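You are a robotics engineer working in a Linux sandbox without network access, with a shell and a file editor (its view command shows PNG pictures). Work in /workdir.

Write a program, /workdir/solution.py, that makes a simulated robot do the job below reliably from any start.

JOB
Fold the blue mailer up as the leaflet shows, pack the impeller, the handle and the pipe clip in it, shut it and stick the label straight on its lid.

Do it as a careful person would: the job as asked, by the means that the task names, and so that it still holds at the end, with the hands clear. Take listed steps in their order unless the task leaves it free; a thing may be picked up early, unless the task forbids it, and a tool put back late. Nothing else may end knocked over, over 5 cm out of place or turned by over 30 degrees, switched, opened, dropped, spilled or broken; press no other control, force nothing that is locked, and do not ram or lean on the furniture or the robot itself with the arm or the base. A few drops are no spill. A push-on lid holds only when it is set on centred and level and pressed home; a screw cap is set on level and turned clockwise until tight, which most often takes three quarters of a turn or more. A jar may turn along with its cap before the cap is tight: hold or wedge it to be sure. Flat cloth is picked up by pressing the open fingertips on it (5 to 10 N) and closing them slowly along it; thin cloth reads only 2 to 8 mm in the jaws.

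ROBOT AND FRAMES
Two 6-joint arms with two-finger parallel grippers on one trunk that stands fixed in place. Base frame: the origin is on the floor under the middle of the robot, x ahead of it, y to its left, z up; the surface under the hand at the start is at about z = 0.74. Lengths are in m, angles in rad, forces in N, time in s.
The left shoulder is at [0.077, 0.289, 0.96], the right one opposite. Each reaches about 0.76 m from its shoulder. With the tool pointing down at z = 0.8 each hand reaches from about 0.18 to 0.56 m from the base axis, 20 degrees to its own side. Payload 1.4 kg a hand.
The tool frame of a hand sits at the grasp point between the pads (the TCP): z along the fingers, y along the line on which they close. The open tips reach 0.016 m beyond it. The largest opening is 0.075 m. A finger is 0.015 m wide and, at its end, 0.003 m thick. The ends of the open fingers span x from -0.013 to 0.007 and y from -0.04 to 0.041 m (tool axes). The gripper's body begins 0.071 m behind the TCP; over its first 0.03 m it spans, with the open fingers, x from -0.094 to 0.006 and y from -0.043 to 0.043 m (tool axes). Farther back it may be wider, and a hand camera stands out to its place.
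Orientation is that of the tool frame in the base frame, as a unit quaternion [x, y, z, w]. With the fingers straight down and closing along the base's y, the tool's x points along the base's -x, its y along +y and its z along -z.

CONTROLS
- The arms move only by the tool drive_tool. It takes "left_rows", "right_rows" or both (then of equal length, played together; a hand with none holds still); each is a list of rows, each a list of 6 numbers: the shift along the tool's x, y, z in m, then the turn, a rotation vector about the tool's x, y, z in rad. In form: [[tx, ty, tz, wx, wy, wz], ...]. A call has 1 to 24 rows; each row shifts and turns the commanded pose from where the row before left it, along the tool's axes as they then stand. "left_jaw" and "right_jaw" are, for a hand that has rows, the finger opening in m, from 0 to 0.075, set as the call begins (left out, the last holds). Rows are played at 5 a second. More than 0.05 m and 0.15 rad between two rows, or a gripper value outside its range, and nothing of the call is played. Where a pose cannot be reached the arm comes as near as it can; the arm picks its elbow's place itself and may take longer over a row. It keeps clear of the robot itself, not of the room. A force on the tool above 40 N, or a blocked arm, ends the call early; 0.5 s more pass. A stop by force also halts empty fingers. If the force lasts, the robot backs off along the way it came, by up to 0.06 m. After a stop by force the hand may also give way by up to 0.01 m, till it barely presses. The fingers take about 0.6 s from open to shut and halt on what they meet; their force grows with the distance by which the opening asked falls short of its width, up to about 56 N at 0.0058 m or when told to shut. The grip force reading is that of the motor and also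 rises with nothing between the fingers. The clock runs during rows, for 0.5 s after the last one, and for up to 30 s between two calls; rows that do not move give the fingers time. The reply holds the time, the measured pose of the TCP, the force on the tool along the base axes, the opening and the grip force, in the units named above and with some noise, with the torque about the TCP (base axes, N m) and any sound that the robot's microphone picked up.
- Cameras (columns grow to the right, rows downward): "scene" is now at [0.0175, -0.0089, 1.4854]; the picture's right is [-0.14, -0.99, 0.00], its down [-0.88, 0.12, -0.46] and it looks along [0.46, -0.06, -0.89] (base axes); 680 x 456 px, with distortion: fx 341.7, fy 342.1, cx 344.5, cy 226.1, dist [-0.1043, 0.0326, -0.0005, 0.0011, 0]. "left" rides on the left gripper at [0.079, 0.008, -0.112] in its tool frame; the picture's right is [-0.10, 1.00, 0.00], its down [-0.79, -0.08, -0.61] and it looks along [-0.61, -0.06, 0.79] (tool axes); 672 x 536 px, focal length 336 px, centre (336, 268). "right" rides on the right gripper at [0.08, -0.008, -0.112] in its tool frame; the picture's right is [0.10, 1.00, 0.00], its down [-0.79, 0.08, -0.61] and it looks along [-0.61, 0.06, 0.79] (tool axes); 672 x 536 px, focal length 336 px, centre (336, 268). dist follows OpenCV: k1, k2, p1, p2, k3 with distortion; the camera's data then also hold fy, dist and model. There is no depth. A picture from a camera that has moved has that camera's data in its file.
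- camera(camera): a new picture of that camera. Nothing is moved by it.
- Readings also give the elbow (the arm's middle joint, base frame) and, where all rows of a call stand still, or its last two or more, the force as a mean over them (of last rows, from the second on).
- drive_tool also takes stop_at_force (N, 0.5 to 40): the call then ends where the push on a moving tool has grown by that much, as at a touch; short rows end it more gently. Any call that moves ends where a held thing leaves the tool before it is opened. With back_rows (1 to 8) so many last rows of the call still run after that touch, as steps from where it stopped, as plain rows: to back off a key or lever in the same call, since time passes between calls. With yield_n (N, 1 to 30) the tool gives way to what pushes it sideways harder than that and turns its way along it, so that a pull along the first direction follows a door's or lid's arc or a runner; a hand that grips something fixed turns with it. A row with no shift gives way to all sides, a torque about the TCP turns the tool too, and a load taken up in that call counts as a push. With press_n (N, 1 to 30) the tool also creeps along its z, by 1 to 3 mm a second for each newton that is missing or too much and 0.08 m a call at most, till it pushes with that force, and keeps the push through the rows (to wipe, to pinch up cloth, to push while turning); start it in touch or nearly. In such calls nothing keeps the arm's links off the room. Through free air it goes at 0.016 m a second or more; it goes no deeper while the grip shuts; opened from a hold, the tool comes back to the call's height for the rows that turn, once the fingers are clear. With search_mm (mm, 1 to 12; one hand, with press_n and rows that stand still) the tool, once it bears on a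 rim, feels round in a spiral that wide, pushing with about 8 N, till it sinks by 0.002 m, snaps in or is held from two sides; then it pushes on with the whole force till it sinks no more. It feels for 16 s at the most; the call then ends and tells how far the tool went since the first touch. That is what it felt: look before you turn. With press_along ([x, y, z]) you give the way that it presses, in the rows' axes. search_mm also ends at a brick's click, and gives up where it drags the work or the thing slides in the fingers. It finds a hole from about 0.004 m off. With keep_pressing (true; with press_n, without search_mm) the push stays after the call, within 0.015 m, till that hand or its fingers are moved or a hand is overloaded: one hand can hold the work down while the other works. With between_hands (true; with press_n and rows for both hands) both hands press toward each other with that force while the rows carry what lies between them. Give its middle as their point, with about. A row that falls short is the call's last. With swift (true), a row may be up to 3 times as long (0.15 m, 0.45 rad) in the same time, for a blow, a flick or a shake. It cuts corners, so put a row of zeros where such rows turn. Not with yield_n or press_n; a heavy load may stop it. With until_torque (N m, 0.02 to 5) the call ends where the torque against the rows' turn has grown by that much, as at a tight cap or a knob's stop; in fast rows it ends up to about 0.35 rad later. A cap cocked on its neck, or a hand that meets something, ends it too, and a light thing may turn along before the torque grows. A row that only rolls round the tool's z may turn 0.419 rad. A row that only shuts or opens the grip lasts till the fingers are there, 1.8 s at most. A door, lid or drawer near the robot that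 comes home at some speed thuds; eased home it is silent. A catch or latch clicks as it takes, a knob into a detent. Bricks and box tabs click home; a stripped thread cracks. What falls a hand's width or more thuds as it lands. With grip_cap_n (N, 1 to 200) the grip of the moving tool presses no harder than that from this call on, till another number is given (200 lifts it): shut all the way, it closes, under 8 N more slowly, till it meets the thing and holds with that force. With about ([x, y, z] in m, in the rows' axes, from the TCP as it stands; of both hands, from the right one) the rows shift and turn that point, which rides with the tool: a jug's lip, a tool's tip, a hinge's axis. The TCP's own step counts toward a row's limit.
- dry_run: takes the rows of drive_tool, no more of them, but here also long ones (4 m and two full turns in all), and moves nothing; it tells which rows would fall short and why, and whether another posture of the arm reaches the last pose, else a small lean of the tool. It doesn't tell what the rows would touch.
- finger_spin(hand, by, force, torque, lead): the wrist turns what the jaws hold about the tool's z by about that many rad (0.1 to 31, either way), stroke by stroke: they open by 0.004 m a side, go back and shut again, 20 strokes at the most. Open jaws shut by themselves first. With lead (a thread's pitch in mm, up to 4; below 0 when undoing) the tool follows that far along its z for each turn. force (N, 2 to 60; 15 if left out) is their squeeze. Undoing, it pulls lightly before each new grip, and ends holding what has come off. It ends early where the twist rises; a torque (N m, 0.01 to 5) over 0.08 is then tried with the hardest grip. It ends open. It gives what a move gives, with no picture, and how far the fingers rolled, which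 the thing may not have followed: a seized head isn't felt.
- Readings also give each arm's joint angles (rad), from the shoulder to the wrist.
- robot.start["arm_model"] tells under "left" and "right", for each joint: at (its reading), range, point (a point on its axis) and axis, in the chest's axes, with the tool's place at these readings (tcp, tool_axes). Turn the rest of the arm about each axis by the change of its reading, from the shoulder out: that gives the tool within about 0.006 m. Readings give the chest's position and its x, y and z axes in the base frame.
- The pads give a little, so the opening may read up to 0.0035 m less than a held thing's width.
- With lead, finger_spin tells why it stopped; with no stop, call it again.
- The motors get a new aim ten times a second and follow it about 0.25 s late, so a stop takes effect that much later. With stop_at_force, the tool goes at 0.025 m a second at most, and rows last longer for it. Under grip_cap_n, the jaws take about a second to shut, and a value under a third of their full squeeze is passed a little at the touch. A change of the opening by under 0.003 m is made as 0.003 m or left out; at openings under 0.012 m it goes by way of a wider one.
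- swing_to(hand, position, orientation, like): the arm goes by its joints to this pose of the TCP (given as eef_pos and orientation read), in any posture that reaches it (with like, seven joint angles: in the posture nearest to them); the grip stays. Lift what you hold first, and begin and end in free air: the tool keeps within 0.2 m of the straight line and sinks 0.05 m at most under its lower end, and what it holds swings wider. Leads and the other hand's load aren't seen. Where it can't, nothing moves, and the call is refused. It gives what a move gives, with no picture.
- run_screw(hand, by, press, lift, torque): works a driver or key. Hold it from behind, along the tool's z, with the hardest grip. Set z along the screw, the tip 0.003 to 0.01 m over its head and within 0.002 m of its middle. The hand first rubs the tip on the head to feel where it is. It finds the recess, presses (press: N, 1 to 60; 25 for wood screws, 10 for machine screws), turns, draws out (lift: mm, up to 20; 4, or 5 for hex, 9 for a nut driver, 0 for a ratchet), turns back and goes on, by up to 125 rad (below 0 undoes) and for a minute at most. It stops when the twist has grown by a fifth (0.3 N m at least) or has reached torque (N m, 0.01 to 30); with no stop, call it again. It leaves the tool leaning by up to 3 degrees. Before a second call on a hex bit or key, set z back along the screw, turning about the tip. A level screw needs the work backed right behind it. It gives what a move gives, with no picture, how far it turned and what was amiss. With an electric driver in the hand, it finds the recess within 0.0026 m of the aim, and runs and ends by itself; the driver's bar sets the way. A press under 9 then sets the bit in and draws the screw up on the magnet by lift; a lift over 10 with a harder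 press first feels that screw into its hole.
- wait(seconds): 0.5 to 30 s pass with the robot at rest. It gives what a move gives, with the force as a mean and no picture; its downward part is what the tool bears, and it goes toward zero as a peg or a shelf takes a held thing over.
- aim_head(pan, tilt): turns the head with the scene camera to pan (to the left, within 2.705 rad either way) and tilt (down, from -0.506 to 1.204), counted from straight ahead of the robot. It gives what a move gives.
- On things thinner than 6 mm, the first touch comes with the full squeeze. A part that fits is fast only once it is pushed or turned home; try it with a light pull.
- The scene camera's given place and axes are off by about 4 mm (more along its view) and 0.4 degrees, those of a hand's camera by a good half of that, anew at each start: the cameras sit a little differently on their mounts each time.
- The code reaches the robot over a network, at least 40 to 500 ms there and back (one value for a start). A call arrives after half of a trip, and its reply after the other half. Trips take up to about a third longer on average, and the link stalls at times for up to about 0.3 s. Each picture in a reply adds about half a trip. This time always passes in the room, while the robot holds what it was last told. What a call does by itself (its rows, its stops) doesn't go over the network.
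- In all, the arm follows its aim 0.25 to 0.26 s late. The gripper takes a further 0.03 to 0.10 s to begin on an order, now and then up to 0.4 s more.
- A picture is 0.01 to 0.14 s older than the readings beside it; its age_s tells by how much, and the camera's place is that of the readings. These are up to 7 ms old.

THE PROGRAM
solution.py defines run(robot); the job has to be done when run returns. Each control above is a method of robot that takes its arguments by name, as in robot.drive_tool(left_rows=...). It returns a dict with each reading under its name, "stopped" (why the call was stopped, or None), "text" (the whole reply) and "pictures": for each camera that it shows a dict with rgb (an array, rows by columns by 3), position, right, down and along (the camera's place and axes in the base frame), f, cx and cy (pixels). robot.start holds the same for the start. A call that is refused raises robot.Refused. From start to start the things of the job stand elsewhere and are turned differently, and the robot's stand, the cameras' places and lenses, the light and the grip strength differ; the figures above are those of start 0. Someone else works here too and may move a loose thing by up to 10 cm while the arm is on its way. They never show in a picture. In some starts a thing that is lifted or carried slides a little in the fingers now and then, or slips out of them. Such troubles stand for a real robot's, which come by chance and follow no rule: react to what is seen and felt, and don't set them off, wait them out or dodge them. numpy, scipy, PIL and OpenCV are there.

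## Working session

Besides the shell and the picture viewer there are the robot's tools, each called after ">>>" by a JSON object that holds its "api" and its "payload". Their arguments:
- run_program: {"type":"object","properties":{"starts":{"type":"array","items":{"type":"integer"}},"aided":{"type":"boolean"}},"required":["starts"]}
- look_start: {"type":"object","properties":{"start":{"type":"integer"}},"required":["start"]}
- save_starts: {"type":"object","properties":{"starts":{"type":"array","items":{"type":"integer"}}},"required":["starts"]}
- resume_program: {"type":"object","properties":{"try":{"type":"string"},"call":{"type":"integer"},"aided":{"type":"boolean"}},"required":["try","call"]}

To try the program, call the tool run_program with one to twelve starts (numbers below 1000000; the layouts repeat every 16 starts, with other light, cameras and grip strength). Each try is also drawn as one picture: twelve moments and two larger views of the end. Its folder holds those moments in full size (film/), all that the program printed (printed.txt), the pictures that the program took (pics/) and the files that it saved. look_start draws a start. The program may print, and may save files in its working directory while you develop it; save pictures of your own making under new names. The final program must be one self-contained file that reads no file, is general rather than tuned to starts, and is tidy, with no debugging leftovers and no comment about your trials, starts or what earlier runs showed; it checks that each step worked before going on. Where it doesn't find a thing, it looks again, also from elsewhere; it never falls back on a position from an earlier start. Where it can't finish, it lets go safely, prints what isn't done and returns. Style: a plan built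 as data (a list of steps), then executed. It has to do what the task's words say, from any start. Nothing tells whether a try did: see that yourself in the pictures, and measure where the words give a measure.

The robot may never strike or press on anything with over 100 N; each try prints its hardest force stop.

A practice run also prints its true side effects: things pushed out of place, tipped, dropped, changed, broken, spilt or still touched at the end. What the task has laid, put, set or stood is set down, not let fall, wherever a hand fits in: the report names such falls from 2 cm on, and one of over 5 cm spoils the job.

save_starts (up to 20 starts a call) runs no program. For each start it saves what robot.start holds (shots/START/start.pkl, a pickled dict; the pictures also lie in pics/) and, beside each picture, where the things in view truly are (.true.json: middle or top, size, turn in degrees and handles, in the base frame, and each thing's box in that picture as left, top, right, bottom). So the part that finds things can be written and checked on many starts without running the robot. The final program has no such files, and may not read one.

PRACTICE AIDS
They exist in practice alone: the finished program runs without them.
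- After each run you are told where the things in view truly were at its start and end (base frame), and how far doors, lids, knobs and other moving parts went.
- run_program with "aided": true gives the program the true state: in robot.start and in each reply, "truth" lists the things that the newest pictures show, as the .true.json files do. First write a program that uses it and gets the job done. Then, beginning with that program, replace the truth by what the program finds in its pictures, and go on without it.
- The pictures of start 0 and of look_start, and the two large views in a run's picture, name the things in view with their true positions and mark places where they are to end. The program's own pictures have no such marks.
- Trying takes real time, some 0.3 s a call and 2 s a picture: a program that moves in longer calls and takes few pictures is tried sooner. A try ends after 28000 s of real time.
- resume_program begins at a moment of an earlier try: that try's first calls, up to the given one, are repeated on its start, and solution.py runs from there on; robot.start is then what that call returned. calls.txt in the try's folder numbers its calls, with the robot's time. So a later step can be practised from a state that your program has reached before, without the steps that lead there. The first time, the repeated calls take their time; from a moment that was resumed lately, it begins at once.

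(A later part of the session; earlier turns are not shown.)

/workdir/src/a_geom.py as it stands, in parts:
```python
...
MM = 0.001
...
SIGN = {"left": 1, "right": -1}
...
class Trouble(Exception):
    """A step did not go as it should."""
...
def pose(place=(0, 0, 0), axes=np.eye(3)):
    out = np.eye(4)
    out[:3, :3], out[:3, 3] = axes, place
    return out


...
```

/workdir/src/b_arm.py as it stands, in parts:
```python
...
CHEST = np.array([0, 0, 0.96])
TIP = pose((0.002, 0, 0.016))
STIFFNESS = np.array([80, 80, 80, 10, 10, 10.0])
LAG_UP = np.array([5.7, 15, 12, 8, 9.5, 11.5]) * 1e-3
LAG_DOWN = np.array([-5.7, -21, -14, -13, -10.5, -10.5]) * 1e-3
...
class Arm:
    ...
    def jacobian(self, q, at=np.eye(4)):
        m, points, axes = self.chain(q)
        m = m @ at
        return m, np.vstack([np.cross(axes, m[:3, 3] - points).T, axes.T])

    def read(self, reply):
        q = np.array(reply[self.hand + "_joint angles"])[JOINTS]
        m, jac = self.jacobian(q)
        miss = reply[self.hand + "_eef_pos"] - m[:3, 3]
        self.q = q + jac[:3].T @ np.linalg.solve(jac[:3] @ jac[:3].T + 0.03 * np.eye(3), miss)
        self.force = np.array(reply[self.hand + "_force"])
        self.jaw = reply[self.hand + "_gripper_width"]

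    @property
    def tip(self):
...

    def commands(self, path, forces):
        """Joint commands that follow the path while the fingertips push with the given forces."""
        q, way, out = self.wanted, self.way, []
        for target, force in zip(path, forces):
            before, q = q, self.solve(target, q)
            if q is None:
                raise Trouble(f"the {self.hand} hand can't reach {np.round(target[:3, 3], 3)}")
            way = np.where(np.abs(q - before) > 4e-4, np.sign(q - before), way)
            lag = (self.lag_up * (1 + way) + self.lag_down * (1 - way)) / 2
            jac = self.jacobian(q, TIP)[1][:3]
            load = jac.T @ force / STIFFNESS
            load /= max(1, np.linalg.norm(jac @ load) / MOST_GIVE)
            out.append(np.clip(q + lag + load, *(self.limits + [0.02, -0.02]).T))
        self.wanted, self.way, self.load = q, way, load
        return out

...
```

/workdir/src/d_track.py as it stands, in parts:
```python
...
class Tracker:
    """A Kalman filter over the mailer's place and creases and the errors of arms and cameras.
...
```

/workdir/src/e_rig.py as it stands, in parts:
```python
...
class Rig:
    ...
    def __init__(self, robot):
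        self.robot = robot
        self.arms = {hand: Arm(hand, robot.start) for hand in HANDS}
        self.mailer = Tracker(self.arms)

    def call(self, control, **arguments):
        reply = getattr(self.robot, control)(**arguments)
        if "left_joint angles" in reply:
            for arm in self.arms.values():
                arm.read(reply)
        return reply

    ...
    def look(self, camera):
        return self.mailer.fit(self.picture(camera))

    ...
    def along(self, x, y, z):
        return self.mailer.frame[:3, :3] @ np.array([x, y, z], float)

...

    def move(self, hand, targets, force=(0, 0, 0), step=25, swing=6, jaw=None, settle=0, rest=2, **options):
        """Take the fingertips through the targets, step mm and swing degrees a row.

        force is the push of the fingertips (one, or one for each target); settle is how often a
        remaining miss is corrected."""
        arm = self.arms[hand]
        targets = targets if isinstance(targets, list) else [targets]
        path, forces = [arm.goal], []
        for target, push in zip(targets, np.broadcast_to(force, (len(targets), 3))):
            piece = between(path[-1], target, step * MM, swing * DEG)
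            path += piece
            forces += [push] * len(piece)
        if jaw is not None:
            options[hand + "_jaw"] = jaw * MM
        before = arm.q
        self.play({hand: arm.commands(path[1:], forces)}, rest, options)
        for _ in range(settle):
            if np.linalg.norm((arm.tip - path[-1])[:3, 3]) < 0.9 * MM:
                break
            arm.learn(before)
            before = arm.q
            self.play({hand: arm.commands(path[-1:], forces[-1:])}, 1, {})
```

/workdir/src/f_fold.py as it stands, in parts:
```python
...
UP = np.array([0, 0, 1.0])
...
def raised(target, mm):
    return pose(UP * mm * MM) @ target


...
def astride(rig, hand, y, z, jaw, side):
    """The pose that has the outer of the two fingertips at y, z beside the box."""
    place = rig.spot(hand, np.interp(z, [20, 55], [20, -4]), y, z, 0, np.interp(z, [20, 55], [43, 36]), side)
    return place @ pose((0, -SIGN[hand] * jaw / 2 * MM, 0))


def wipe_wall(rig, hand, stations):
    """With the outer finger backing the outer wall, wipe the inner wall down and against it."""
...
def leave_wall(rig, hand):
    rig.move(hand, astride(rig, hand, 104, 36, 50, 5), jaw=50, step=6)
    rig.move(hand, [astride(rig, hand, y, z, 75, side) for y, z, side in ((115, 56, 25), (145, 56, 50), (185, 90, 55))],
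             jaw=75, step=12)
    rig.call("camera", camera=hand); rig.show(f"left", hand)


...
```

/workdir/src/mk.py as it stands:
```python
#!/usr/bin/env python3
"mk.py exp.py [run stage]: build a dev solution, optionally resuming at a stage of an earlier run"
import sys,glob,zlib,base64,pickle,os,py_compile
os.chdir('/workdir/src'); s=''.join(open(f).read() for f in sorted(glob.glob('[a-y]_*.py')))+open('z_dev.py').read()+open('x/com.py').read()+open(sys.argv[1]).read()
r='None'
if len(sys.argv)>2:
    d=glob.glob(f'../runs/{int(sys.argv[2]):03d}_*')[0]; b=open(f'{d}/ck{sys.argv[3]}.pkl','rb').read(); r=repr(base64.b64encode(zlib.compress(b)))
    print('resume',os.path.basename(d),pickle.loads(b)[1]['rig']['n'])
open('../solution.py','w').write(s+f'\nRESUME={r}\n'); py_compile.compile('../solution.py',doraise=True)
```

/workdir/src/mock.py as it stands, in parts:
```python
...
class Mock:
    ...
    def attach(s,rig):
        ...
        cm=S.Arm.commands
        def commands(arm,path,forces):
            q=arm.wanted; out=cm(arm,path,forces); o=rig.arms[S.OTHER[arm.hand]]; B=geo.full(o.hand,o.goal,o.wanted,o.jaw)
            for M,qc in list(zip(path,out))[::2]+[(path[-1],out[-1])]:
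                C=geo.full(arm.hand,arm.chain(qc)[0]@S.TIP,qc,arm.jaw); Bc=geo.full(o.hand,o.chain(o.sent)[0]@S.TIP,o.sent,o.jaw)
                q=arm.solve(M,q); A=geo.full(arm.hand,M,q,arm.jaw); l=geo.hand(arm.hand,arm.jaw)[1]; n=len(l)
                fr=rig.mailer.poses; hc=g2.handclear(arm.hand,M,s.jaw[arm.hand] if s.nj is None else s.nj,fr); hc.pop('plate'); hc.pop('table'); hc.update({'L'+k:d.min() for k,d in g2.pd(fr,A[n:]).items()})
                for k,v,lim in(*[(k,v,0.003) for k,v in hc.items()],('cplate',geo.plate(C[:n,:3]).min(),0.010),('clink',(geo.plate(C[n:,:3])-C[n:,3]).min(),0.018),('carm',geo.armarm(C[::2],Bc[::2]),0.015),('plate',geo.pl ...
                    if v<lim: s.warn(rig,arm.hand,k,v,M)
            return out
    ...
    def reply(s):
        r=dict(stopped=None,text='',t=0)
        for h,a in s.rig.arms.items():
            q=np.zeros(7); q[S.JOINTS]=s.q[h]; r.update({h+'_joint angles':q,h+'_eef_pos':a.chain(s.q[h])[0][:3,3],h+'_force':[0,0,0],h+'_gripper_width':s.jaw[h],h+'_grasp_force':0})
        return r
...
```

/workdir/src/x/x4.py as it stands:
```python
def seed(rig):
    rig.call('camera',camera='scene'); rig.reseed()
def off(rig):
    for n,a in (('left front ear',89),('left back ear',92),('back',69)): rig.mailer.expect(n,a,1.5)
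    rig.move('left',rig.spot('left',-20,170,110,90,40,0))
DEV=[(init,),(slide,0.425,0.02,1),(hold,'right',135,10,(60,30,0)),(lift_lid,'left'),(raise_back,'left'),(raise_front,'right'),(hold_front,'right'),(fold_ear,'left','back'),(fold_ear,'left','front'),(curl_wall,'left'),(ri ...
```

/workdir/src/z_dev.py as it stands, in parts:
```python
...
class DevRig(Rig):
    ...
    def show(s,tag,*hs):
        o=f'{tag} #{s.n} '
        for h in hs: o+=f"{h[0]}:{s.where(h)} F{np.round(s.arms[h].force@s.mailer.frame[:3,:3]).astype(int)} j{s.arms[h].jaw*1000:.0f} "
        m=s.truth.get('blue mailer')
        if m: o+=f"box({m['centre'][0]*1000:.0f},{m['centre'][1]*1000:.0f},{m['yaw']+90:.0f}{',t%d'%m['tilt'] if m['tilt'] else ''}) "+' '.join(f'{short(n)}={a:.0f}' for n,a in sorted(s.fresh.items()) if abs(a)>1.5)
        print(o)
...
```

```bash
cd /workdir; cat runs/049_start11/printed.txt | head -50; sed -n '/^def squeeze_wall/,/^def run/p' runs/049_start11/solution.py | head -90
```

```text
== 9 curl_wall left @194 t=379.1
up #201 l:[ -2.4  96.8 118.2] F[ 3  2 -2] j0 box(395,16,-8,t1) back=69 front=91 lbe=92 lfe=89 li=5 lo=81 lt=6 lw=22
squeeze 52 #205 l:[-0.  65.9 67.8] F[-5  3  4] j52 box(395,16,-8) back=70 front=91 lbe=100 lfe=90 li=28 lo=90 lt=64 lw=22
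squeeze 48 #207 l:[ 1.  61.6 53.7] F[-3  2  3] j48 box(395,16,-8) back=69 front=91 lbe=94 lfe=90 li=69 lo=89 lt=51 lw=22
squeeze 46 #210 l:[ 2.  63.5 39. ] F[1 0 6] j45 box(395,17,-8) back=69 front=91 lbe=89 lfe=90 li=96 lo=89 lt=41 lw=22
squeeze 32 #212 l:[ 2.  67.  38.1] F[-1  1  8] j35 box(395,17,-7) back=69 front=91 lbe=89 lfe=90 li=110 lo=89 lt=34 lw=22
squeeze 19 #214 l:[ 2.8 69.7 39.4] F[ 2 -2  2] j29 box(395,17,-7) back=69 front=91 lbe=89 lfe=90 li=115 lo=90 lt=34 lw=22
squeeze 9 #216 l:[ 2.8 70.7 39.6] F[ 2 -4  0] j28 box(395,17,-8) back=69 front=91 lbe=89 lfe=90 li=114 lo=90 lt=36 lw=22
left #220 l:[ -5.7 162.4 122.8] F[ 0  0 -2] j75 box(395,18,-7) back=69 front=91 lbe=84 lfe=89 li=67 lo=50 lt=32 lw=22
== 10 right_back left @220 t=424.2
  arc 96 now 94 b1 shift[-15.6  -7.4  -1. ] #229 l:[56.  62.2 96.2] F[ 8  5 -1] j0 box(394,19,-7,t2) back=88 front=92 lbe=85 li=68 lo=49 lt=32 lw=11 lid=8
== 11 lock_wall left @232 t=452.2
astride #236 l:[-2.6 62.7 75.4] F[ 0  2 -3] j75 box(394,19,-7) back=84 front=91 lbe=88 lfe=89 li=67 lo=78 lt=32 lw=16 lid=5
squeeze 52 #238 l:[-9.3 71.3 57.1] F[-2  2  3] j52 box(394,19,-7) back=85 front=91 lbe=91 lfe=89 li=80 lo=78 lt=38 lw=16
  !! 239 stopped in row 5 (left hand): the held thing left the tool; the commanded pose is now the measured one ['stopped in row 5 (left hand): the held thing left the tool; the commanded pose is now the measured one']
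squeeze 48 #241 l:[-6.4 63.8 50.1] F[-4  2 10] j48 box(394,19,-7) back=89 front=91 lbe=114 lfe=90 li=95 lo=90 lt=26 lw=15 lid=4
squeeze 46 #244 l:[-12.6  71.9  25.7] F[ 2 -2 -1] j45 box(395,19,-7) back=85 front=91 lbe=89 lfe=89 li=105 lo=88 lt=48 lw=16
squeeze 32 #246 l:[-10.9  75.6  25.7] F[ 1 -1  1] j32 box(396,21,-7) back=85 front=90 lbe=89 lfe=90 li=110 lo=89 lt=49 lw=16
squeeze 19 #248 l:[-8.8 78.3 25.9] F[ 2 -3 -1] j19 box(397,20,-7) back=84 front=90 lbe=90 lfe=90 li=117 lo=90 lt=52 lw=16
squeeze 9 #250 l:[-8.3 81.9 25.8] F[ 2 -4  0] j9 box(397,19,-7) back=84 front=90 lbe=90 lfe=90 li=121 lo=90 lt=58 lw=16
left #254 l:[ -1.5 164.  123.4] F[ 1 -2 -4] j75 box(397,19,-7) back=84 front=90 lbe=86 lfe=89 li=70 lo=50 lt=32 lw=16
== 12 stop @254 t=484.7
def squeeze_wall(rig, hand):
    """With the outer finger backing the outer wall, bring the inner wall down and against it."""
    for z, jaw, side, press in ((54, 52, 22, 2), (44, 48, 10, 3), (34, 46, 2, 3), (32, 32, 0, 1), (30, 19, 0, 0), (30, 9, 0, 0)):
        for _ in range(3):
            try:
                rig.move(hand, astride(rig, hand, 91, z, jaw, side), jaw=jaw, step=6, force=-press * UP, settle=int(jaw == 46))
                break
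            except Slipped:
                continue
        rig.call("camera", camera=hand); rig.show(f"squeeze {jaw}", hand)
    rig.wait(3)


def leave_wall(rig, hand):
    rig.move(hand, astride(rig, hand, 104, 36, 50, 5), jaw=50, step=6)
    rig.move(hand, [astride(rig, hand, y, z, 75, side) for y, z, side in ((115, 56, 25), (145, 56, 50), (185, 90, 55))],
             jaw=75, step=12)
    rig.call("camera", camera=hand); rig.show(f"left", hand)


def curl_wall(rig, hand):
    """Raise a side's outer wall and roll its inner wall over the ears."""
    s, other, inner = SIGN[hand], OTHER[hand], hand + " inner"
    held, frame = rig.arms[other].goal, rig.mailer.frame

    def rolled(degrees):
        return frame @ pivot(np.array([0, -s * 0.137, 0]), (s * degrees * DEG, 0, 0)) @ inverse(frame) @ held

    def finger(total, jaw, lean, side):
        """The pose that has the inner finger on the inner wall, at total degrees from flat."""
        curl = max(0, total - 90) / 2
        point = carry(rig.mailer.posed(inner, curl, curl, min(90, total)), np.array([-4, s * 203, -3]) * MM)
        axes = rig.mailer.frame[:3, :3] @ aim(hand, 0, lean, side)
        return pose(point + axes[:, 1] * s * (jaw / 2 + 2) * MM, axes)

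    rig.move(hand, rig.spot(hand, 0, 250, 50, 0, 15, 64), jaw=0, settle=1)
    rig.look(hand)
    rig.move(other, [rolled(6), rolled(12), rolled(18)], force=-2 * UP, swing=3)
    rig.move(hand, rig.spot(hand, 0, 185, 46, 0, 15, 64), step=12)
    rig.move(other, [rolled(12), rolled(6), held], force=-4 * UP, swing=3)
    rig.mailer.shaken(3, 1)
    rig.move(hand, [finger(a, 0, lean, side) for a, lean, side in ((35, 15, 64), (50, 20, 64), (70, 30, 60), (88, 36, 55))],
             step=9, force=rig.along(0, -s * 0.7, 0.5))
    rig.call("camera", camera=hand); rig.show("up", hand)
    rig.move(hand, finger(100, 60, 36, 52), jaw=60, step=10)
    rig.move(hand, [finger(130, 60, 36, 45), finger(158, 60, 36, 36)], step=6, force=rig.along(0, -s * 1.5, -1))
    squeeze_wall(rig, hand)
    leave_wall(rig, hand)


def lock_wall(rig, hand):
    rig.move(hand, astride(rig, hand, 185, 75, 75, 58), jaw=75, settle=1)
    rig.move(hand, [astride(rig, hand, y, z, 75, side) for y, z, side in ((145, 42, 58), (115, 54, 45), (93, 56, 30))], step=8,
             force=rig.along(0, -SIGN[hand], 0))
    rig.call("camera", camera=hand); rig.show(f"astride", hand)
    squeeze_wall(rig, hand)
    leave_wall(rig, hand)
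# ---- dev harness
import pickle, traceback, zlib, base64, time
np.set_printoptions(precision=1, suppress=True, linewidth=200)
TN={'front wall':'front','back wall':'back','lid':'lid','tuck flap':'tuck'}
for _s in HANDS: TN.update({f'{_s} outer wall':f'{_s} outer',f'{_s} wall top':f'{_s} top',f'{_s} inner wall':f'{_s} inner',f'{_s} front ear':f'{_s} front ear',f'{_s} back ear':f'{_s} back ear',f'{_s} lid wing':f'{_s} wing'})
def short(n): return ''.join(w[0] for w in n.split()) if ' ' in n else n
class DevRig(Rig):
    seed=False
    def __init__(s,robot):
        super().__init__(robot); s.truth={}; s.n=0; s.t=0; s.fresh={}; s.note(robot.start)
    def note(s,r):
        s.t=r.get('t',s.t)
        if r.get('truth'): s.fresh={}
        for t in r.get('truth',[]):
            s.truth[t['name']]=t
            if t['name'][12:] in TN and 'now' in t: s.fresh[TN[t['name'][12:]]]=t['now']
        x=[l for l in r['text'].split('\n') if not l.startswith(('left_','right_','chest','head','t:','taken')) and 'joints allow' not in l]
        if x or r['stopped']: print('  !!',s.n,r['stopped'],str(x)[:250])
    def call(s,control,**a):
        r=super().call(control,**a); s.n+=1; s.note(r)
        if control=='camera': s.pic=r['pictures'][a['camera']]
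        return r
    def state(rig): return dict(arms={h:rig.arms[h].__dict__ for h in HANDS},mailer={n:v for n,v in rig.mailer.__dict__.items() if n!='arms'},rig={n:v for n,v in rig.__dict__.items() if n not in('robot','pic','arms','mailer')})
    def reseed(s,pos=False):
        m=s.truth['blue mailer']; k=s.mailer
        d=np.r_[m['centre'][:2],(m['yaw']+90)*DEG]-k.x[:3]
        if pos or np.abs(d[:2]).max()>0.012 or abs(d[2])>3*DEG: k.x[:3]+=d; k.shaken(4,1.5)
        for n,a in s.fresh.items(): k.expect(n,a,1.5)
    def picture(s,c):
        if s.seed: s.reseed()
        v=super().picture(c); s.view=None
        pickle.dump((c,s.pic,s.state(),s.fresh),open(f'look{s.n:03d}.pkl','wb'))
        return v
```

```bash
cd /workdir/src; python3 - <<'E'
s=open('e_rig.py').read()
s=s.replace('''        self.mailer = Tracker(self.arms)

''','''        self.mailer = Tracker(self.arms)
        self.clicks = 0

''')
s=s.replace('''        if "left_joint angles" in reply:
''','''        self.clicks += sum(line.count("click") for line in reply["text"].split("\\n") if line.startswith("heard"))
        if "left_joint angles" in reply:
''')
open('e_rig.py','w').write(s)
s=open('z_dev.py').read()
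s=s.replace("    seed=False\n","    seed=False; clicks=0\n")
open('z_dev.py','w').write(s)
s=open('f_fold.py').read()
s=s[:s.index('def lock_wall')]+'''def come_astride(rig, hand):
    """Take a wall that is already curled between the open fingers, and stand it up."""
    rig.move(hand, astride(rig, hand, 185, 75, 75, 58), jaw=75, settle=1)
    rig.look(hand)
    rig.move(hand, [astride(rig, hand, y, z, 75, side) for y, z, side in ((145, 42, 58), (115, 52, 48), (91, 56, 36))], step=8,
             force=[rig.along(0, -SIGN[hand] * f, 0) for f in (0, 1, 3)])
    rig.call("camera", camera=hand); rig.show(f"astride", hand)


WIPE = ((57, 48, 26, 4), (56, 38, 14, 4), (50, 34, 2, 4), (40, 32, 0, 3.5), (28, 30, 0, 3), (20, 30, 0, 2.5), (19, 30, 0, 2))


def firmly(rig, hand, target, **options):
    """A move during which the card may shift in the fingers."""
    for _ in range(3):
        try:
            return rig.move(hand, target, **options)
        except Slipped:
            continue


def lock_wall(rig, hand):
    """Pinch the inner wall to the outer one, then press the ridge with the palm until the tabs click."""
    arm = rig.arms[hand]
    wipe_wall(rig, hand, WIPE)
    clicks = rig.clicks
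    for cap in (32, 44):
        firmly(rig, hand, arm.tip, jaw=0, grip_cap_n=cap, force=rig.along(0, -SIGN[hand], 1), rest=9)
        rig.call("camera", camera=hand); rig.show(f"close {cap}", hand)
        if arm.jaw < 12 * MM:
            break
    for down in (3, 10, 16, 22, 27, 32):
        firmly(rig, hand, raised(arm.tip, -2), jaw=0, grip_cap_n=4, force=-down * UP, rest=5)
        rig.call("camera", camera=hand); rig.show(f"drag {down}", hand)
        if rig.clicks >= clicks + 2:
            break
    firmly(rig, hand, arm.tip, grip_cap_n=200, jaw=30)
    leave_wall(rig, hand)
    if rig.clicks == clicks:
        raise Trouble(f"the tabs of the {hand} wall didn't click")
'''
open('f_fold.py','w').write(s)
s=open('x/x4.py').read()
s=s.replace("(lock_wall,'left'),(stop,)","(come_astride,'left'),(lock_wall,'left'),(stop,)")
open('x/x4.py','w').write(s)
E
./mk.py x/x4.py 49 11 && python3 mock.py 11
```

```text
resume 049_start11 232
== 11 come_astride left @232
== 12 lock_wall left @236 l:cross -20@250-262(20,76,19) l:left front ear 1@258-265(20,76,7)
EXC Trouble("the tabs of the left wall didn't click") [('lock_wall', 1018)]
```

>>> {"api": "resume_program", "payload": {"try": "049_start11", "call": 232, "aided": true}}

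```text
start 11: the program ran to its end; ended at 503 s after 37 calls; force stops 0; side effects: wp mailer front is still touched; picture: runs/058_start11/film.png
truly, at the start (base frame, m): blue mailer middle [0.256, 0.042, 0.741], turned -98.0 degrees; impeller middle [0.341, 0.363, 0.748], turned -130.0 degrees; blue mailer inside top [0.26, 0.042, 0.743], turned -98.0 degrees; handle middle [0.527, 0.298, 0.748], turned 97.0 degrees; pipe clip middle [0.423, 0.427, 0.748], turned 170.0 degrees; label middle [0.232, -0.3, 0.815], turned -119.0 degrees; label feeder middle [0.264, -0.319, 0.777], turned -119.0 degrees; blue mailer right lid wing middle [0.419, -0.084, 0.741], turned to 0.0 degrees (shut 90.0, open 0.0); blue mailer right inner wall middle [0.228, -0.152, 0.741], turned to 0.0 degrees (shut 90.0, open 0.0); blue mailer right back ear middle [0.329, -0.079, 0.741], turned to 0.0 degrees (shut 90.0, open 0.0); blue mailer right wall top middle [0.234, -0.116, 0.741], turned to 0.0 degrees (shut 90.0, open 0.0); blue mailer right outer wall middle [0.239, -0.079, 0.741], turned to -0.0 degrees (shut 90.0, open 0.0); blue mailer lid middle [0.434, 0.017, 0.741], turned to -0.0 degrees (shut 90.0, open 0.0); blue mailer tuck flap middle [0.518, 0.006, 0.741], turned to -0.0 degrees (shut 90.0, open 0.0); blue mailer back wall middle [0.346, 0.03, 0.741], turned to -0.0 degrees (shut 90.0, open 0.0); blue mailer left inner wall middle [0.283, 0.237, 0.741], turned to 0.0 degrees (shut 90.0, open 0.0)
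truly, at the end (base frame, m): blue mailer middle [0.396, 0.017, 0.741], turned -98.0 degrees; impeller middle [0.341, 0.363, 0.748], turned -130.0 degrees; blue mailer inside top [0.4, 0.017, 0.743], turned -98.0 degrees; handle middle [0.527, 0.298, 0.748], turned 97.0 degrees; pipe clip middle [0.423, 0.427, 0.748], turned 170.0 degrees; label middle [0.232, -0.3, 0.815], turned -119.0 degrees; blue mailer front wall middle [0.34, 0.025, 0.775], turned to 90.9 degrees (shut 90.0, open 0.0); blue mailer right front ear middle [0.326, -0.084, 0.774], turned to 1.1 degrees (shut 90.0, open 0.0); blue mailer left wall top middle [0.414, 0.153, 0.793], turned to 36.0 degrees (shut 90.0, open 0.0); blue mailer left inner wall middle [0.41, 0.124, 0.812], turned to 71.2 degrees (shut 90.0, open 0.0); blue mailer left lid wing middle [0.468, 0.11, 0.864], turned to 15.8 degrees (shut 90.0, open 0.0); blue mailer right outer wall middle [0.379, -0.104, 0.742], turned to 0.4 degrees (shut 90.0, open 0.0); blue mailer left outer wall middle [0.411, 0.129, 0.766], turned to 45.5 degrees (shut 90.0, open 0.0); blue mailer back wall middle [0.456, 0.009, 0.775], turned to 83.4 degrees (shut 90.0, open 0.0); blue mailer left front ear middle [0.377, 0.106, 0.774], turned to 89.2 degrees (shut 90.0, open 0.0); blue mailer left back ear middle [0.442, 0.099, 0.777], turned to 85.5 degrees (shut 90.0, open 0.0)
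truly, parts that move: blue mailer right lid wing turns from 90 (shut) to 0 (open) degrees: 0 at the start, 0 to 0 on the way, 0 at the end; blue mailer right inner wall turns from 90 (shut) to 0 (open) degrees: 0 at the start, 0 to 0 on the way, 0 at the end; blue mailer right back ear turns from 90 (shut) to 0 (open) degrees: 0 at the start, -5.3 to 0 on the way, -5.3 at the end; blue mailer right wall top turns from 90 (shut) to 0 (open) degrees: 0 at the start, 0 to 1.2 on the way, 1.2 at the end; blue mailer right outer wall turns from 90 (shut) to 0 (open) degrees: -0 at the start, -0 to 0.5 on the way, 0.4 at the end; blue mailer lid turns from 90 (shut) to 0 (open) degrees: -0 at the start, -0 to 4.6 on the way, 4.3 at the end; blue mailer tuck flap turns from 90 (shut) to 0 (open) degrees: -0 at the start, -0 to -0 on the way, -0 at the end; blue mailer back wall turns from 90 (shut) to 0 (open) degrees: -0 at the start, -0 to 85.1 on the way, 83.4 at the end
== 11 come_astride left @232 t=452.2
  look235 left 84/221 d [-0.1 -0.1  0.6]
astride #237 l:[-1.9 55.6 83. ] F[ 1  2 -2] j75 box(394,19,-7) back=84 front=91 lbe=90 lfe=90 li=67 lo=90 lt=32 lw=16 lid=5
== 12 lock_wall left @237 t=460.8
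stroke 57 48 [ 7.2 -0.9  3.8] #239 l:[-16.1  64.5  61.2] F[-1  2 -2] j48 box(394,19,-7) back=84 front=91 lbe=90 lfe=89 li=74 lo=88 lt=35 lw=16 lid=4
stroke 56 38 [13.6 -1.8  9.4] #241 l:[-14.8  65.2  51.3] F[-3  3  2] j38 box(394,19,-7) back=84 front=91 lbe=90 lfe=90 li=87 lo=90 lt=42 lw=16 lid=4
stroke 50 34 [18.9 -2.5 13.9] #243 l:[-9.5 66.8 43. ] F[-4  3  1] j32 box(394,19,-7) back=84 front=91 lbe=90 lfe=90 li=98 lo=90 lt=47 lw=16 lid=4
stroke 40 32 [19.1 -2.5 15.1] #245 l:[ 6.  67.1 37.9] F[-4  3  3] j32 box(396,18,-7) back=84 front=91 lbe=90 lfe=90 li=103 lo=90 lt=47 lw=16 lid=4
stroke 28 30 [17.5 -2.3 14.2] #247 l:[17.1 70.  29.5] F[-2  1  4] j29 box(396,18,-7) back=84 front=91 lbe=90 lfe=90 li=107 lo=90 lt=50 lw=16 lid=4
stroke 20 30 [14.7 -1.9 12.5] #249 l:[24.7 69.8 22.8] F[-1  0  3] j29 box(396,18,-7) back=84 front=91 lbe=90 lfe=90 li=109 lo=90 lt=50 lw=16 lid=4
stroke 19 30 [11.6 -1.5 10.4] #251 l:[25.2 69.3 22.5] F[-1  0  4] j29 box(396,18,-7) back=84 front=91 lbe=90 lfe=90 li=109 lo=89 lt=50 lw=16 lid=4
close 32 #253 l:[25.3 75.1 21.4] F[1 2 3] j9 box(396,17,-8) back=83 front=91 lbe=90 lfe=90 li=121 lo=90 lt=58 lw=16 lid=4
drag 3 #255 l:[25.5 77.6 20.5] F[-2  0 10] j9 box(396,17,-8) back=83 front=91 lbe=90 lfe=90 li=120 lo=90 lt=59 lw=16 lid=4
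drag 10 #257 l:[24.9 79.1 18.4] F[-1  1 17] j9 box(396,17,-8) back=83 front=91 lbe=90 lfe=90 li=120 lo=90 lt=60 lw=16 lid=4
drag 16 #259 l:[21.3 80.5 14.9] F[-3  0 24] j9 box(396,17,-8) back=83 front=91 lbe=90 lfe=90 li=119 lo=90 lt=60 lw=16 lid=4
drag 22 #261 l:[17.8 81.4  9.6] F[-2  0 25] j9 box(396,17,-8) back=83 front=91 lbe=90 lfe=90 li=119 lo=90 lt=61 lw=16 lid=4
drag 27 #263 l:[17.8 80.9  9.2] F[-3  1 28] j9 box(396,17,-8) back=83 front=91 lbe=90 lfe=90 li=119 lo=90 lt=61 lw=16 lid=4
drag 32 #265 l:[17.7 80.4  9. ] F[-1  1 29] j9 box(396,17,-8) back=83 front=91 lbe=90 lfe=90 li=118 lo=90 lt=61 lw=16 lid=4
left #269 l:[ -5.2 162.2 120.6] F[ 0 -1 -4] j75 box(396,17,-8) back=83 front=91 lbe=86 lfe=89 li=71 lo=46 lt=36 lw=16 rbe=-5
EXC Trouble("the tabs of the left wall didn't click") [('lock_wall', 1018)]
```

```bash
cd /workdir; ls runs/058_start11/pics runs/057_start11/pics | head -60; cat dev/mont.py
```

```text
runs/057_start11/pics:
266_right.json
266_right.png
268_right.json
268_right.png
271_right.json
271_right.png
273_right.json
273_right.png
275_right.json
275_right.png
277_right.json
277_right.png
279_right.json
279_right.png
282_right.json
282_right.png
284_right.json
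284_right.png
286_right.json
286_right.png
288_right.json
288_right.png
290_right.json
290_right.png
294_right.json
294_right.png

runs/058_start11/pics:
289_left.json
289_left.png
291_left.json
291_left.png
293_left.json
293_left.png
295_left.json
295_left.png
297_left.json
297_left.png
299_left.json
299_left.png
301_left.json
301_left.png
304_left.json
304_left.png
306_left.json
306_left.png
308_left.json
308_left.png
310_left.json
310_left.png
312_left.json
312_left.png
314_left.json
314_left.png
316_left.json
316_left.png
318_left.json
318_left.png
320_left.json
import sys,cv2,numpy as np,os
# usage: mont.py out cols scale files...   (hand pictures are turned upright)
out,cols,sc=sys.argv[1],int(sys.argv[2]),float(sys.argv[3]); ims=[]
for f in sys.argv[4:]:
    im=cv2.imread(f)
    if f.endswith(('_left.png','_right.png')): im=im[::-1,::-1].copy()
    im=cv2.resize(im,None,fx=sc,fy=sc,interpolation=cv2.INTER_AREA if sc<1 else cv2.INTER_CUBIC)
    cv2.putText(im,os.path.basename(f)[:-4],(3,14),0,0.5,(0,255,255),1); ims.append(im)
H=max(i.shape[0] for i in ims);W=max(i.shape[1] for i in ims)
g=np.zeros((H*((len(ims)+cols-1)//cols),W*cols,3),np.uint8)
for k,i in enumerate(ims): g[k//cols*H:k//cols*H+i.shape[0],k%cols*W:k%cols*W+i.shape[1]]=i
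cv2.imwrite(out,g)
```

```bash
cd /workdir; python3 dev/mont.py /tmp/m.png 2 1 runs/058_start11/pics/306_left.png runs/058_start11/pics/316_left.png runs/057_start11/pics/284_right.png runs/057_start11/pics/290_right.png
```

```text
(no output)
```

View /tmp/m.png

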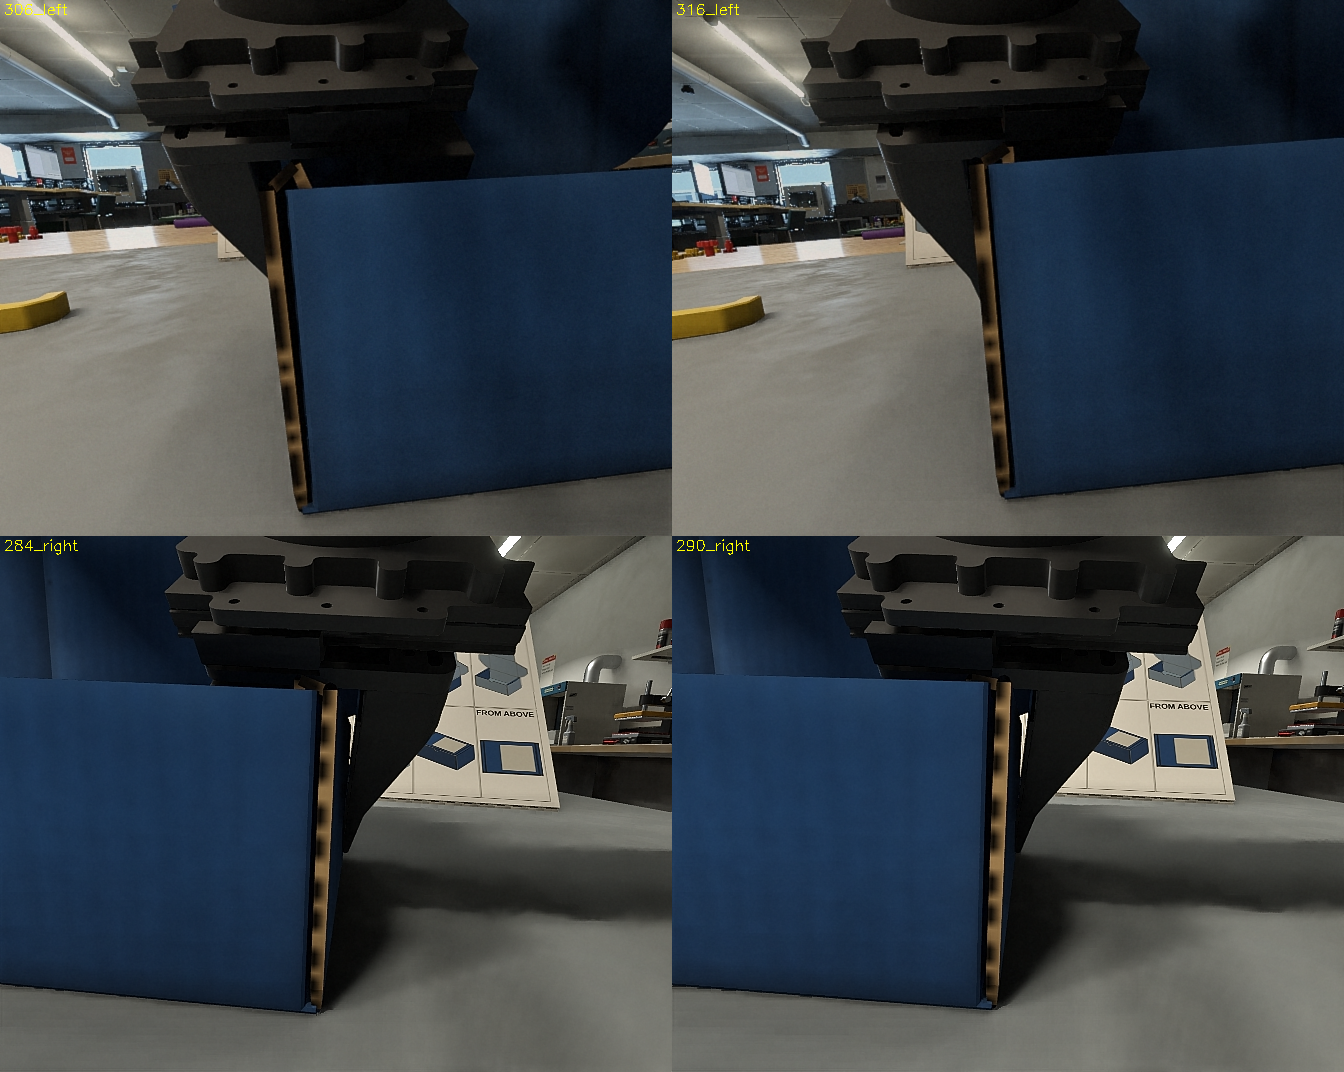

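```bash
cd /workdir/src; python3 - <<'E'
s=open('b_arm.py').read()
s=s.replace('''    def commands(self, path, forces):
        """Joint commands that follow the path while the fingertips push with the given forces."""''','''    def commands(self, path, forces, contact=TIP):
        """Joint commands that take the fingertips along the path while the hand pushes with the given forces."""''')
s=s.replace("jac = self.jacobian(q, TIP)[1][:3]\n","jac = self.jacobian(q, contact)[1][:3]\n")
s=s.replace("TIP = pose((0.002, 0, 0.016))\n","TIP = pose((0.002, 0, 0.016))\nPALM = pose((0.006, 0, -0.068))\n")
open('b_arm.py','w').write(s)
s=open('e_rig.py').read()
s=s.replace("settle=0, rest=2, **options):","settle=0, rest=2, contact=TIP,\n             **options):")
s=s.replace("arm.commands(path[1:], forces)}","arm.commands(path[1:], forces, contact)}")
open('e_rig.py','w').write(s)
s=open('f_fold.py').read()
s=s.replace('''    for down in (3, 10, 16, 22, 27, 32):
        firmly(rig, hand, raised(arm.tip, -2), jaw=0, grip_cap_n=4, force=-down * UP, rest=5)''','''    seat = raised(arm.tip, -6)
    for down in (3, 10, 16, 22, 27, 32):
        firmly(rig, hand, seat, jaw=0, grip_cap_n=4, force=-down * UP, contact=PALM, rest=5)''')
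open('f_fold.py','w').write(s)
s=open('mock.py').read()
s=s.replace("def commands(arm,path,forces):\n            q=arm.wanted; out=cm(arm,path,forces)","def commands(arm,path,forces,*x):\n            q=arm.wanted; out=cm(arm,path,forces,*x)")
open('mock.py','w').write(s)
E
./mk.py x/x4.py 58 12 && python3 mock.py 11
```

```text
resume 058_start11 237
== 12 lock_wall left @237 l:cross -20@251-263(20,76,19) l:cplate 3@263-263(20,76,13) l:left wing -1@266-266(13,78,28)
EXC Trouble("the tabs of the left wall didn't click") [('lock_wall', 1021)]
```

>>> {"api": "resume_program", "payload": {"try": "058_start11", "call": 237, "aided": true}}

```text
start 11: the program ran to its end; ended at 503 s after 32 calls; force stops 0; side effects: wp mailer front is still touched; picture: runs/059_start11/film.png
truly, at the start (base frame, m): blue mailer middle [0.256, 0.042, 0.741], turned -98.0 degrees; impeller middle [0.341, 0.363, 0.748], turned -130.0 degrees; blue mailer inside top [0.26, 0.042, 0.743], turned -98.0 degrees; handle middle [0.527, 0.298, 0.748], turned 97.0 degrees; pipe clip middle [0.423, 0.427, 0.748], turned 170.0 degrees; label middle [0.232, -0.3, 0.815], turned -119.0 degrees; label feeder middle [0.264, -0.319, 0.777], turned -119.0 degrees; blue mailer right lid wing middle [0.419, -0.084, 0.741], turned to 0.0 degrees (shut 90.0, open 0.0); blue mailer right inner wall middle [0.228, -0.152, 0.741], turned to 0.0 degrees (shut 90.0, open 0.0); blue mailer right back ear middle [0.329, -0.079, 0.741], turned to 0.0 degrees (shut 90.0, open 0.0); blue mailer right wall top middle [0.234, -0.116, 0.741], turned to 0.0 degrees (shut 90.0, open 0.0); blue mailer right outer wall middle [0.239, -0.079, 0.741], turned to -0.0 degrees (shut 90.0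, open 0.0); blue mailer lid middle [0.434, 0.017, 0.741], turned to -0.0 degrees (shut 90.0, open 0.0); blue mailer tuck flap middle [0.518, 0.006, 0.741], turned to -0.0 degrees (shut 90.0, open 0.0); blue mailer back wall middle [0.346, 0.03, 0.741], turned to -0.0 degrees (shut 90.0, open 0.0); blue mailer left inner wall middle [0.283, 0.237, 0.741], turned to 0.0 degrees (shut 90.0, open 0.0)
truly, at the end (base frame, m): blue mailer middle [0.396, 0.017, 0.741], turned -98.0 degrees; impeller middle [0.341, 0.363, 0.748], turned -130.0 degrees; blue mailer inside top [0.4, 0.017, 0.743], turned -98.0 degrees; handle middle [0.527, 0.298, 0.748], turned 97.0 degrees; pipe clip middle [0.423, 0.427, 0.748], turned 170.0 degrees; label middle [0.232, -0.3, 0.815], turned -119.0 degrees; blue mailer front wall middle [0.34, 0.025, 0.775], turned to 90.8 degrees (shut 90.0, open 0.0); blue mailer right front ear middle [0.326, -0.084, 0.774], turned to 1.1 degrees (shut 90.0, open 0.0); blue mailer left wall top middle [0.414, 0.15, 0.796], turned to 38.1 degrees (shut 90.0, open 0.0); blue mailer left inner wall middle [0.41, 0.119, 0.812], turned to 71.2 degrees (shut 90.0, open 0.0); blue mailer left lid wing middle [0.469, 0.11, 0.864], turned to 15.8 degrees (shut 90.0, open 0.0); blue mailer right outer wall middle [0.379, -0.104, 0.742], turned to 0.4 degrees (shut 90.0, open 0.0); blue mailer left outer wall middle [0.411, 0.127, 0.767], turned to 48.6 degrees (shut 90.0, open 0.0); blue mailer back wall middle [0.456, 0.009, 0.775], turned to 83.3 degrees (shut 90.0, open 0.0); blue mailer left front ear middle [0.377, 0.106, 0.774], turned to 89.2 degrees (shut 90.0, open 0.0); blue mailer left back ear middle [0.443, 0.099, 0.777], turned to 85.5 degrees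 (shut 90.0, open 0.0)
truly, parts that move: blue mailer right lid wing turns from 90 (shut) to 0 (open) degrees: 0 at the start, 0 to 0 on the way, 0 at the end; blue mailer right inner wall turns from 90 (shut) to 0 (open) degrees: 0 at the start, 0 to 0 on the way, 0 at the end; blue mailer right back ear turns from 90 (shut) to 0 (open) degrees: 0 at the start, -5.3 to 0 on the way, -5.3 at the end; blue mailer right wall top turns from 90 (shut) to 0 (open) degrees: 0 at the start, 0 to 1.2 on the way, 1.2 at the end; blue mailer right outer wall turns from 90 (shut) to 0 (open) degrees: -0 at the start, -0 to 0.5 on the way, 0.4 at the end; blue mailer lid turns from 90 (shut) to 0 (open) degrees: -0 at the start, -0 to 4.6 on the way, 4.3 at the end; blue mailer tuck flap turns from 90 (shut) to 0 (open) degrees: -0 at the start, -0 to -0 on the way, -0 at the end; blue mailer back wall turns from 90 (shut) to 0 (open) degrees: -0 at the start, -0 to 85.1 on the way, 83.3 at the end
== 12 lock_wall left @237 t=460.8
stroke 57 48 [ 6.9 -0.9  3.6] #239 l:[-15.5  64.7  61.5] F[ 0  2 -1] j48 box(394,19,-7) back=84 front=91 lbe=90 lfe=89 li=73 lo=88 lt=34 lw=16 lid=4
stroke 56 38 [13.1 -1.7  8.9] #241 l:[-14.5  65.2  51.8] F[-4  3  3] j38 box(394,19,-7) back=84 front=91 lbe=90 lfe=90 li=86 lo=90 lt=42 lw=16 lid=4
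stroke 50 34 [18.3 -2.4 13.5] #243 l:[-9.3 66.7 42.8] F[-5  4  2] j32 box(394,19,-7) back=84 front=91 lbe=90 lfe=90 li=99 lo=90 lt=47 lw=16 lid=4
stroke 40 32 [18.9 -2.5 14.9] #245 l:[ 5.2 67.1 37.7] F[-5  3  2] j32 box(395,18,-7) back=84 front=91 lbe=90 lfe=90 li=103 lo=90 lt=47 lw=16 lid=4
stroke 28 30 [17.1 -2.2 14. ] #247 l:[17.6 69.6 29.6] F[-1  0  3] j29 box(396,18,-7) back=84 front=91 lbe=90 lfe=90 li=107 lo=90 lt=50 lw=16 lid=4
stroke 20 30 [14.4 -1.9 12.1] #249 l:[24.4 68.9 23. ] F[-2  0  3] j29 box(396,18,-7) back=83 front=91 lbe=90 lfe=90 li=109 lo=90 lt=50 lw=16 lid=4
stroke 19 30 [11.4 -1.5  9.9] #251 l:[25.1 69.3 22.7] F[-1  0  3] j29 box(396,18,-7) back=83 front=91 lbe=90 lfe=90 li=109 lo=89 lt=50 lw=16 lid=4
close 32 #253 l:[25.1 75.  21.7] F[1 3 3] j9 box(395,17,-8) back=83 front=91 lbe=90 lfe=90 li=121 lo=90 lt=58 lw=16 lid=4
drag 3 #255 l:[25.6 77.7 20.6] F[-4  1 12] j9 box(395,17,-8) back=83 front=91 lbe=90 lfe=90 li=120 lo=90 lt=59 lw=16 lid=4
drag 10 #257 l:[25.4 79.  19.1] F[-4  1 18] j9 box(395,17,-8) back=83 front=91 lbe=90 lfe=90 li=120 lo=90 lt=60 lw=16 lid=4
drag 16 #259 l:[24.8 79.3 17.8] F[-7  2 24] j9 box(395,17,-8) back=83 front=91 lbe=90 lfe=90 li=119 lo=90 lt=60 lw=16 lid=4
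drag 22 #261 l:[21.2 80.7 12. ] F[-6  2 26] j9 box(395,17,-8) back=83 front=91 lbe=90 lfe=90 li=119 lo=90 lt=61 lw=16 lid=4
drag 27 #263 l:[18.9 81.9  9.6] F[-8  2 31] j9 box(396,17,-8) back=83 front=91 lbe=90 lfe=90 li=118 lo=90 lt=61 lw=16 lid=4
drag 32 #265 l:[17.8 82.1  8.2] F[-8  2 35] j9 box(396,17,-8) back=83 front=91 lbe=90 lfe=90 li=118 lo=90 lt=62 lw=16 lid=4
left #269 l:[ -4.8 161.8 122.6] F[ 0 -1 -3] j75 box(396,17,-8) back=83 front=91 lbe=86 lfe=89 li=71 lo=49 lt=38 lw=16 rbe=-5
EXC Trouble("the tabs of the left wall didn't click") [('lock_wall', 1021)]
```

```bash
cd /workdir/src; python3 - <<'E'
s=open('b_arm.py').read()
s=s.replace('''        self.jaw = reply[self.hand + "_gripper_width"]
''','''        self.jaw = reply[self.hand + "_gripper_width"]
        self.squeeze = reply[self.hand + "_grasp_force"]
''')
open('b_arm.py','w').write(s)
s=open('z_dev.py').read()
s=s.replace("j{s.arms[h].jaw*1000:.0f} ","j{s.arms[h].jaw*1000:.1f}/{getattr(s.arms[h],'squeeze',0):.0f} ")
open('z_dev.py','w').write(s)
s=open('f_fold.py').read()
s=s[:s.index('def lock_wall')]+'''def lock_wall(rig, hand):
    """Press the ridge with the palm and pinch the inner wall to the outer one, until the tabs click."""
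    arm = rig.arms[hand]
    clicks = rig.clicks
    firmly(rig, hand, arm.tip, jaw=15, force=rig.along(0, -SIGN[hand], 1), rest=5)
    rig.call("camera", camera=hand); rig.show(f"close", hand)
    seat = raised(arm.tip, -6)
    for down, jaw, cap in ((5, 15, 200), (12, 15, 200), (20, 15, 200), (20, 0, 12), (20, 0, 24), (20, 0, 36), (26, 14, 200), (26, 0, 20), (26, 0, 36)):
        firmly(rig, hand, seat, jaw=jaw, grip_cap_n=cap, force=-down * UP, contact=PALM, rest=7)
        rig.call("camera", camera=hand); rig.show(f"drag {down} {jaw} {cap}", hand)
        if rig.clicks >= clicks + 2:
            break
    firmly(rig, hand, arm.tip, grip_cap_n=200, jaw=30)
    leave_wall(rig, hand)
    if rig.clicks == clicks:
        raise Trouble(f"the tabs of the {hand} wall didn't click")
'''
open('f_fold.py','w').write(s)
s=open('x/x4.py').read()
s=s.replace("(lock_wall,'left')","(wipe_wall,'left',WIPE),(lock_wall,'left')")
open('x/x4.py','w').write(s)
E
./mk.py x/x4.py 58 12 && python3 mock.py 11
```

```text
resume 058_start11 237
== 12 wipe_wall left ((57, 48, 26, 4), (56, 38, 14
== 13 lock_wall left @251 l:left front ear -3@251-265(20,76,13) l:left back ear -4@251-265(20,76,13) l:cross -20@251-269(20,76,19) l:left wing -1@272-272(13,78,28)
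EXC Trouble("the tabs of the left wall didn't click") [('lock_wall', 1018)]
```

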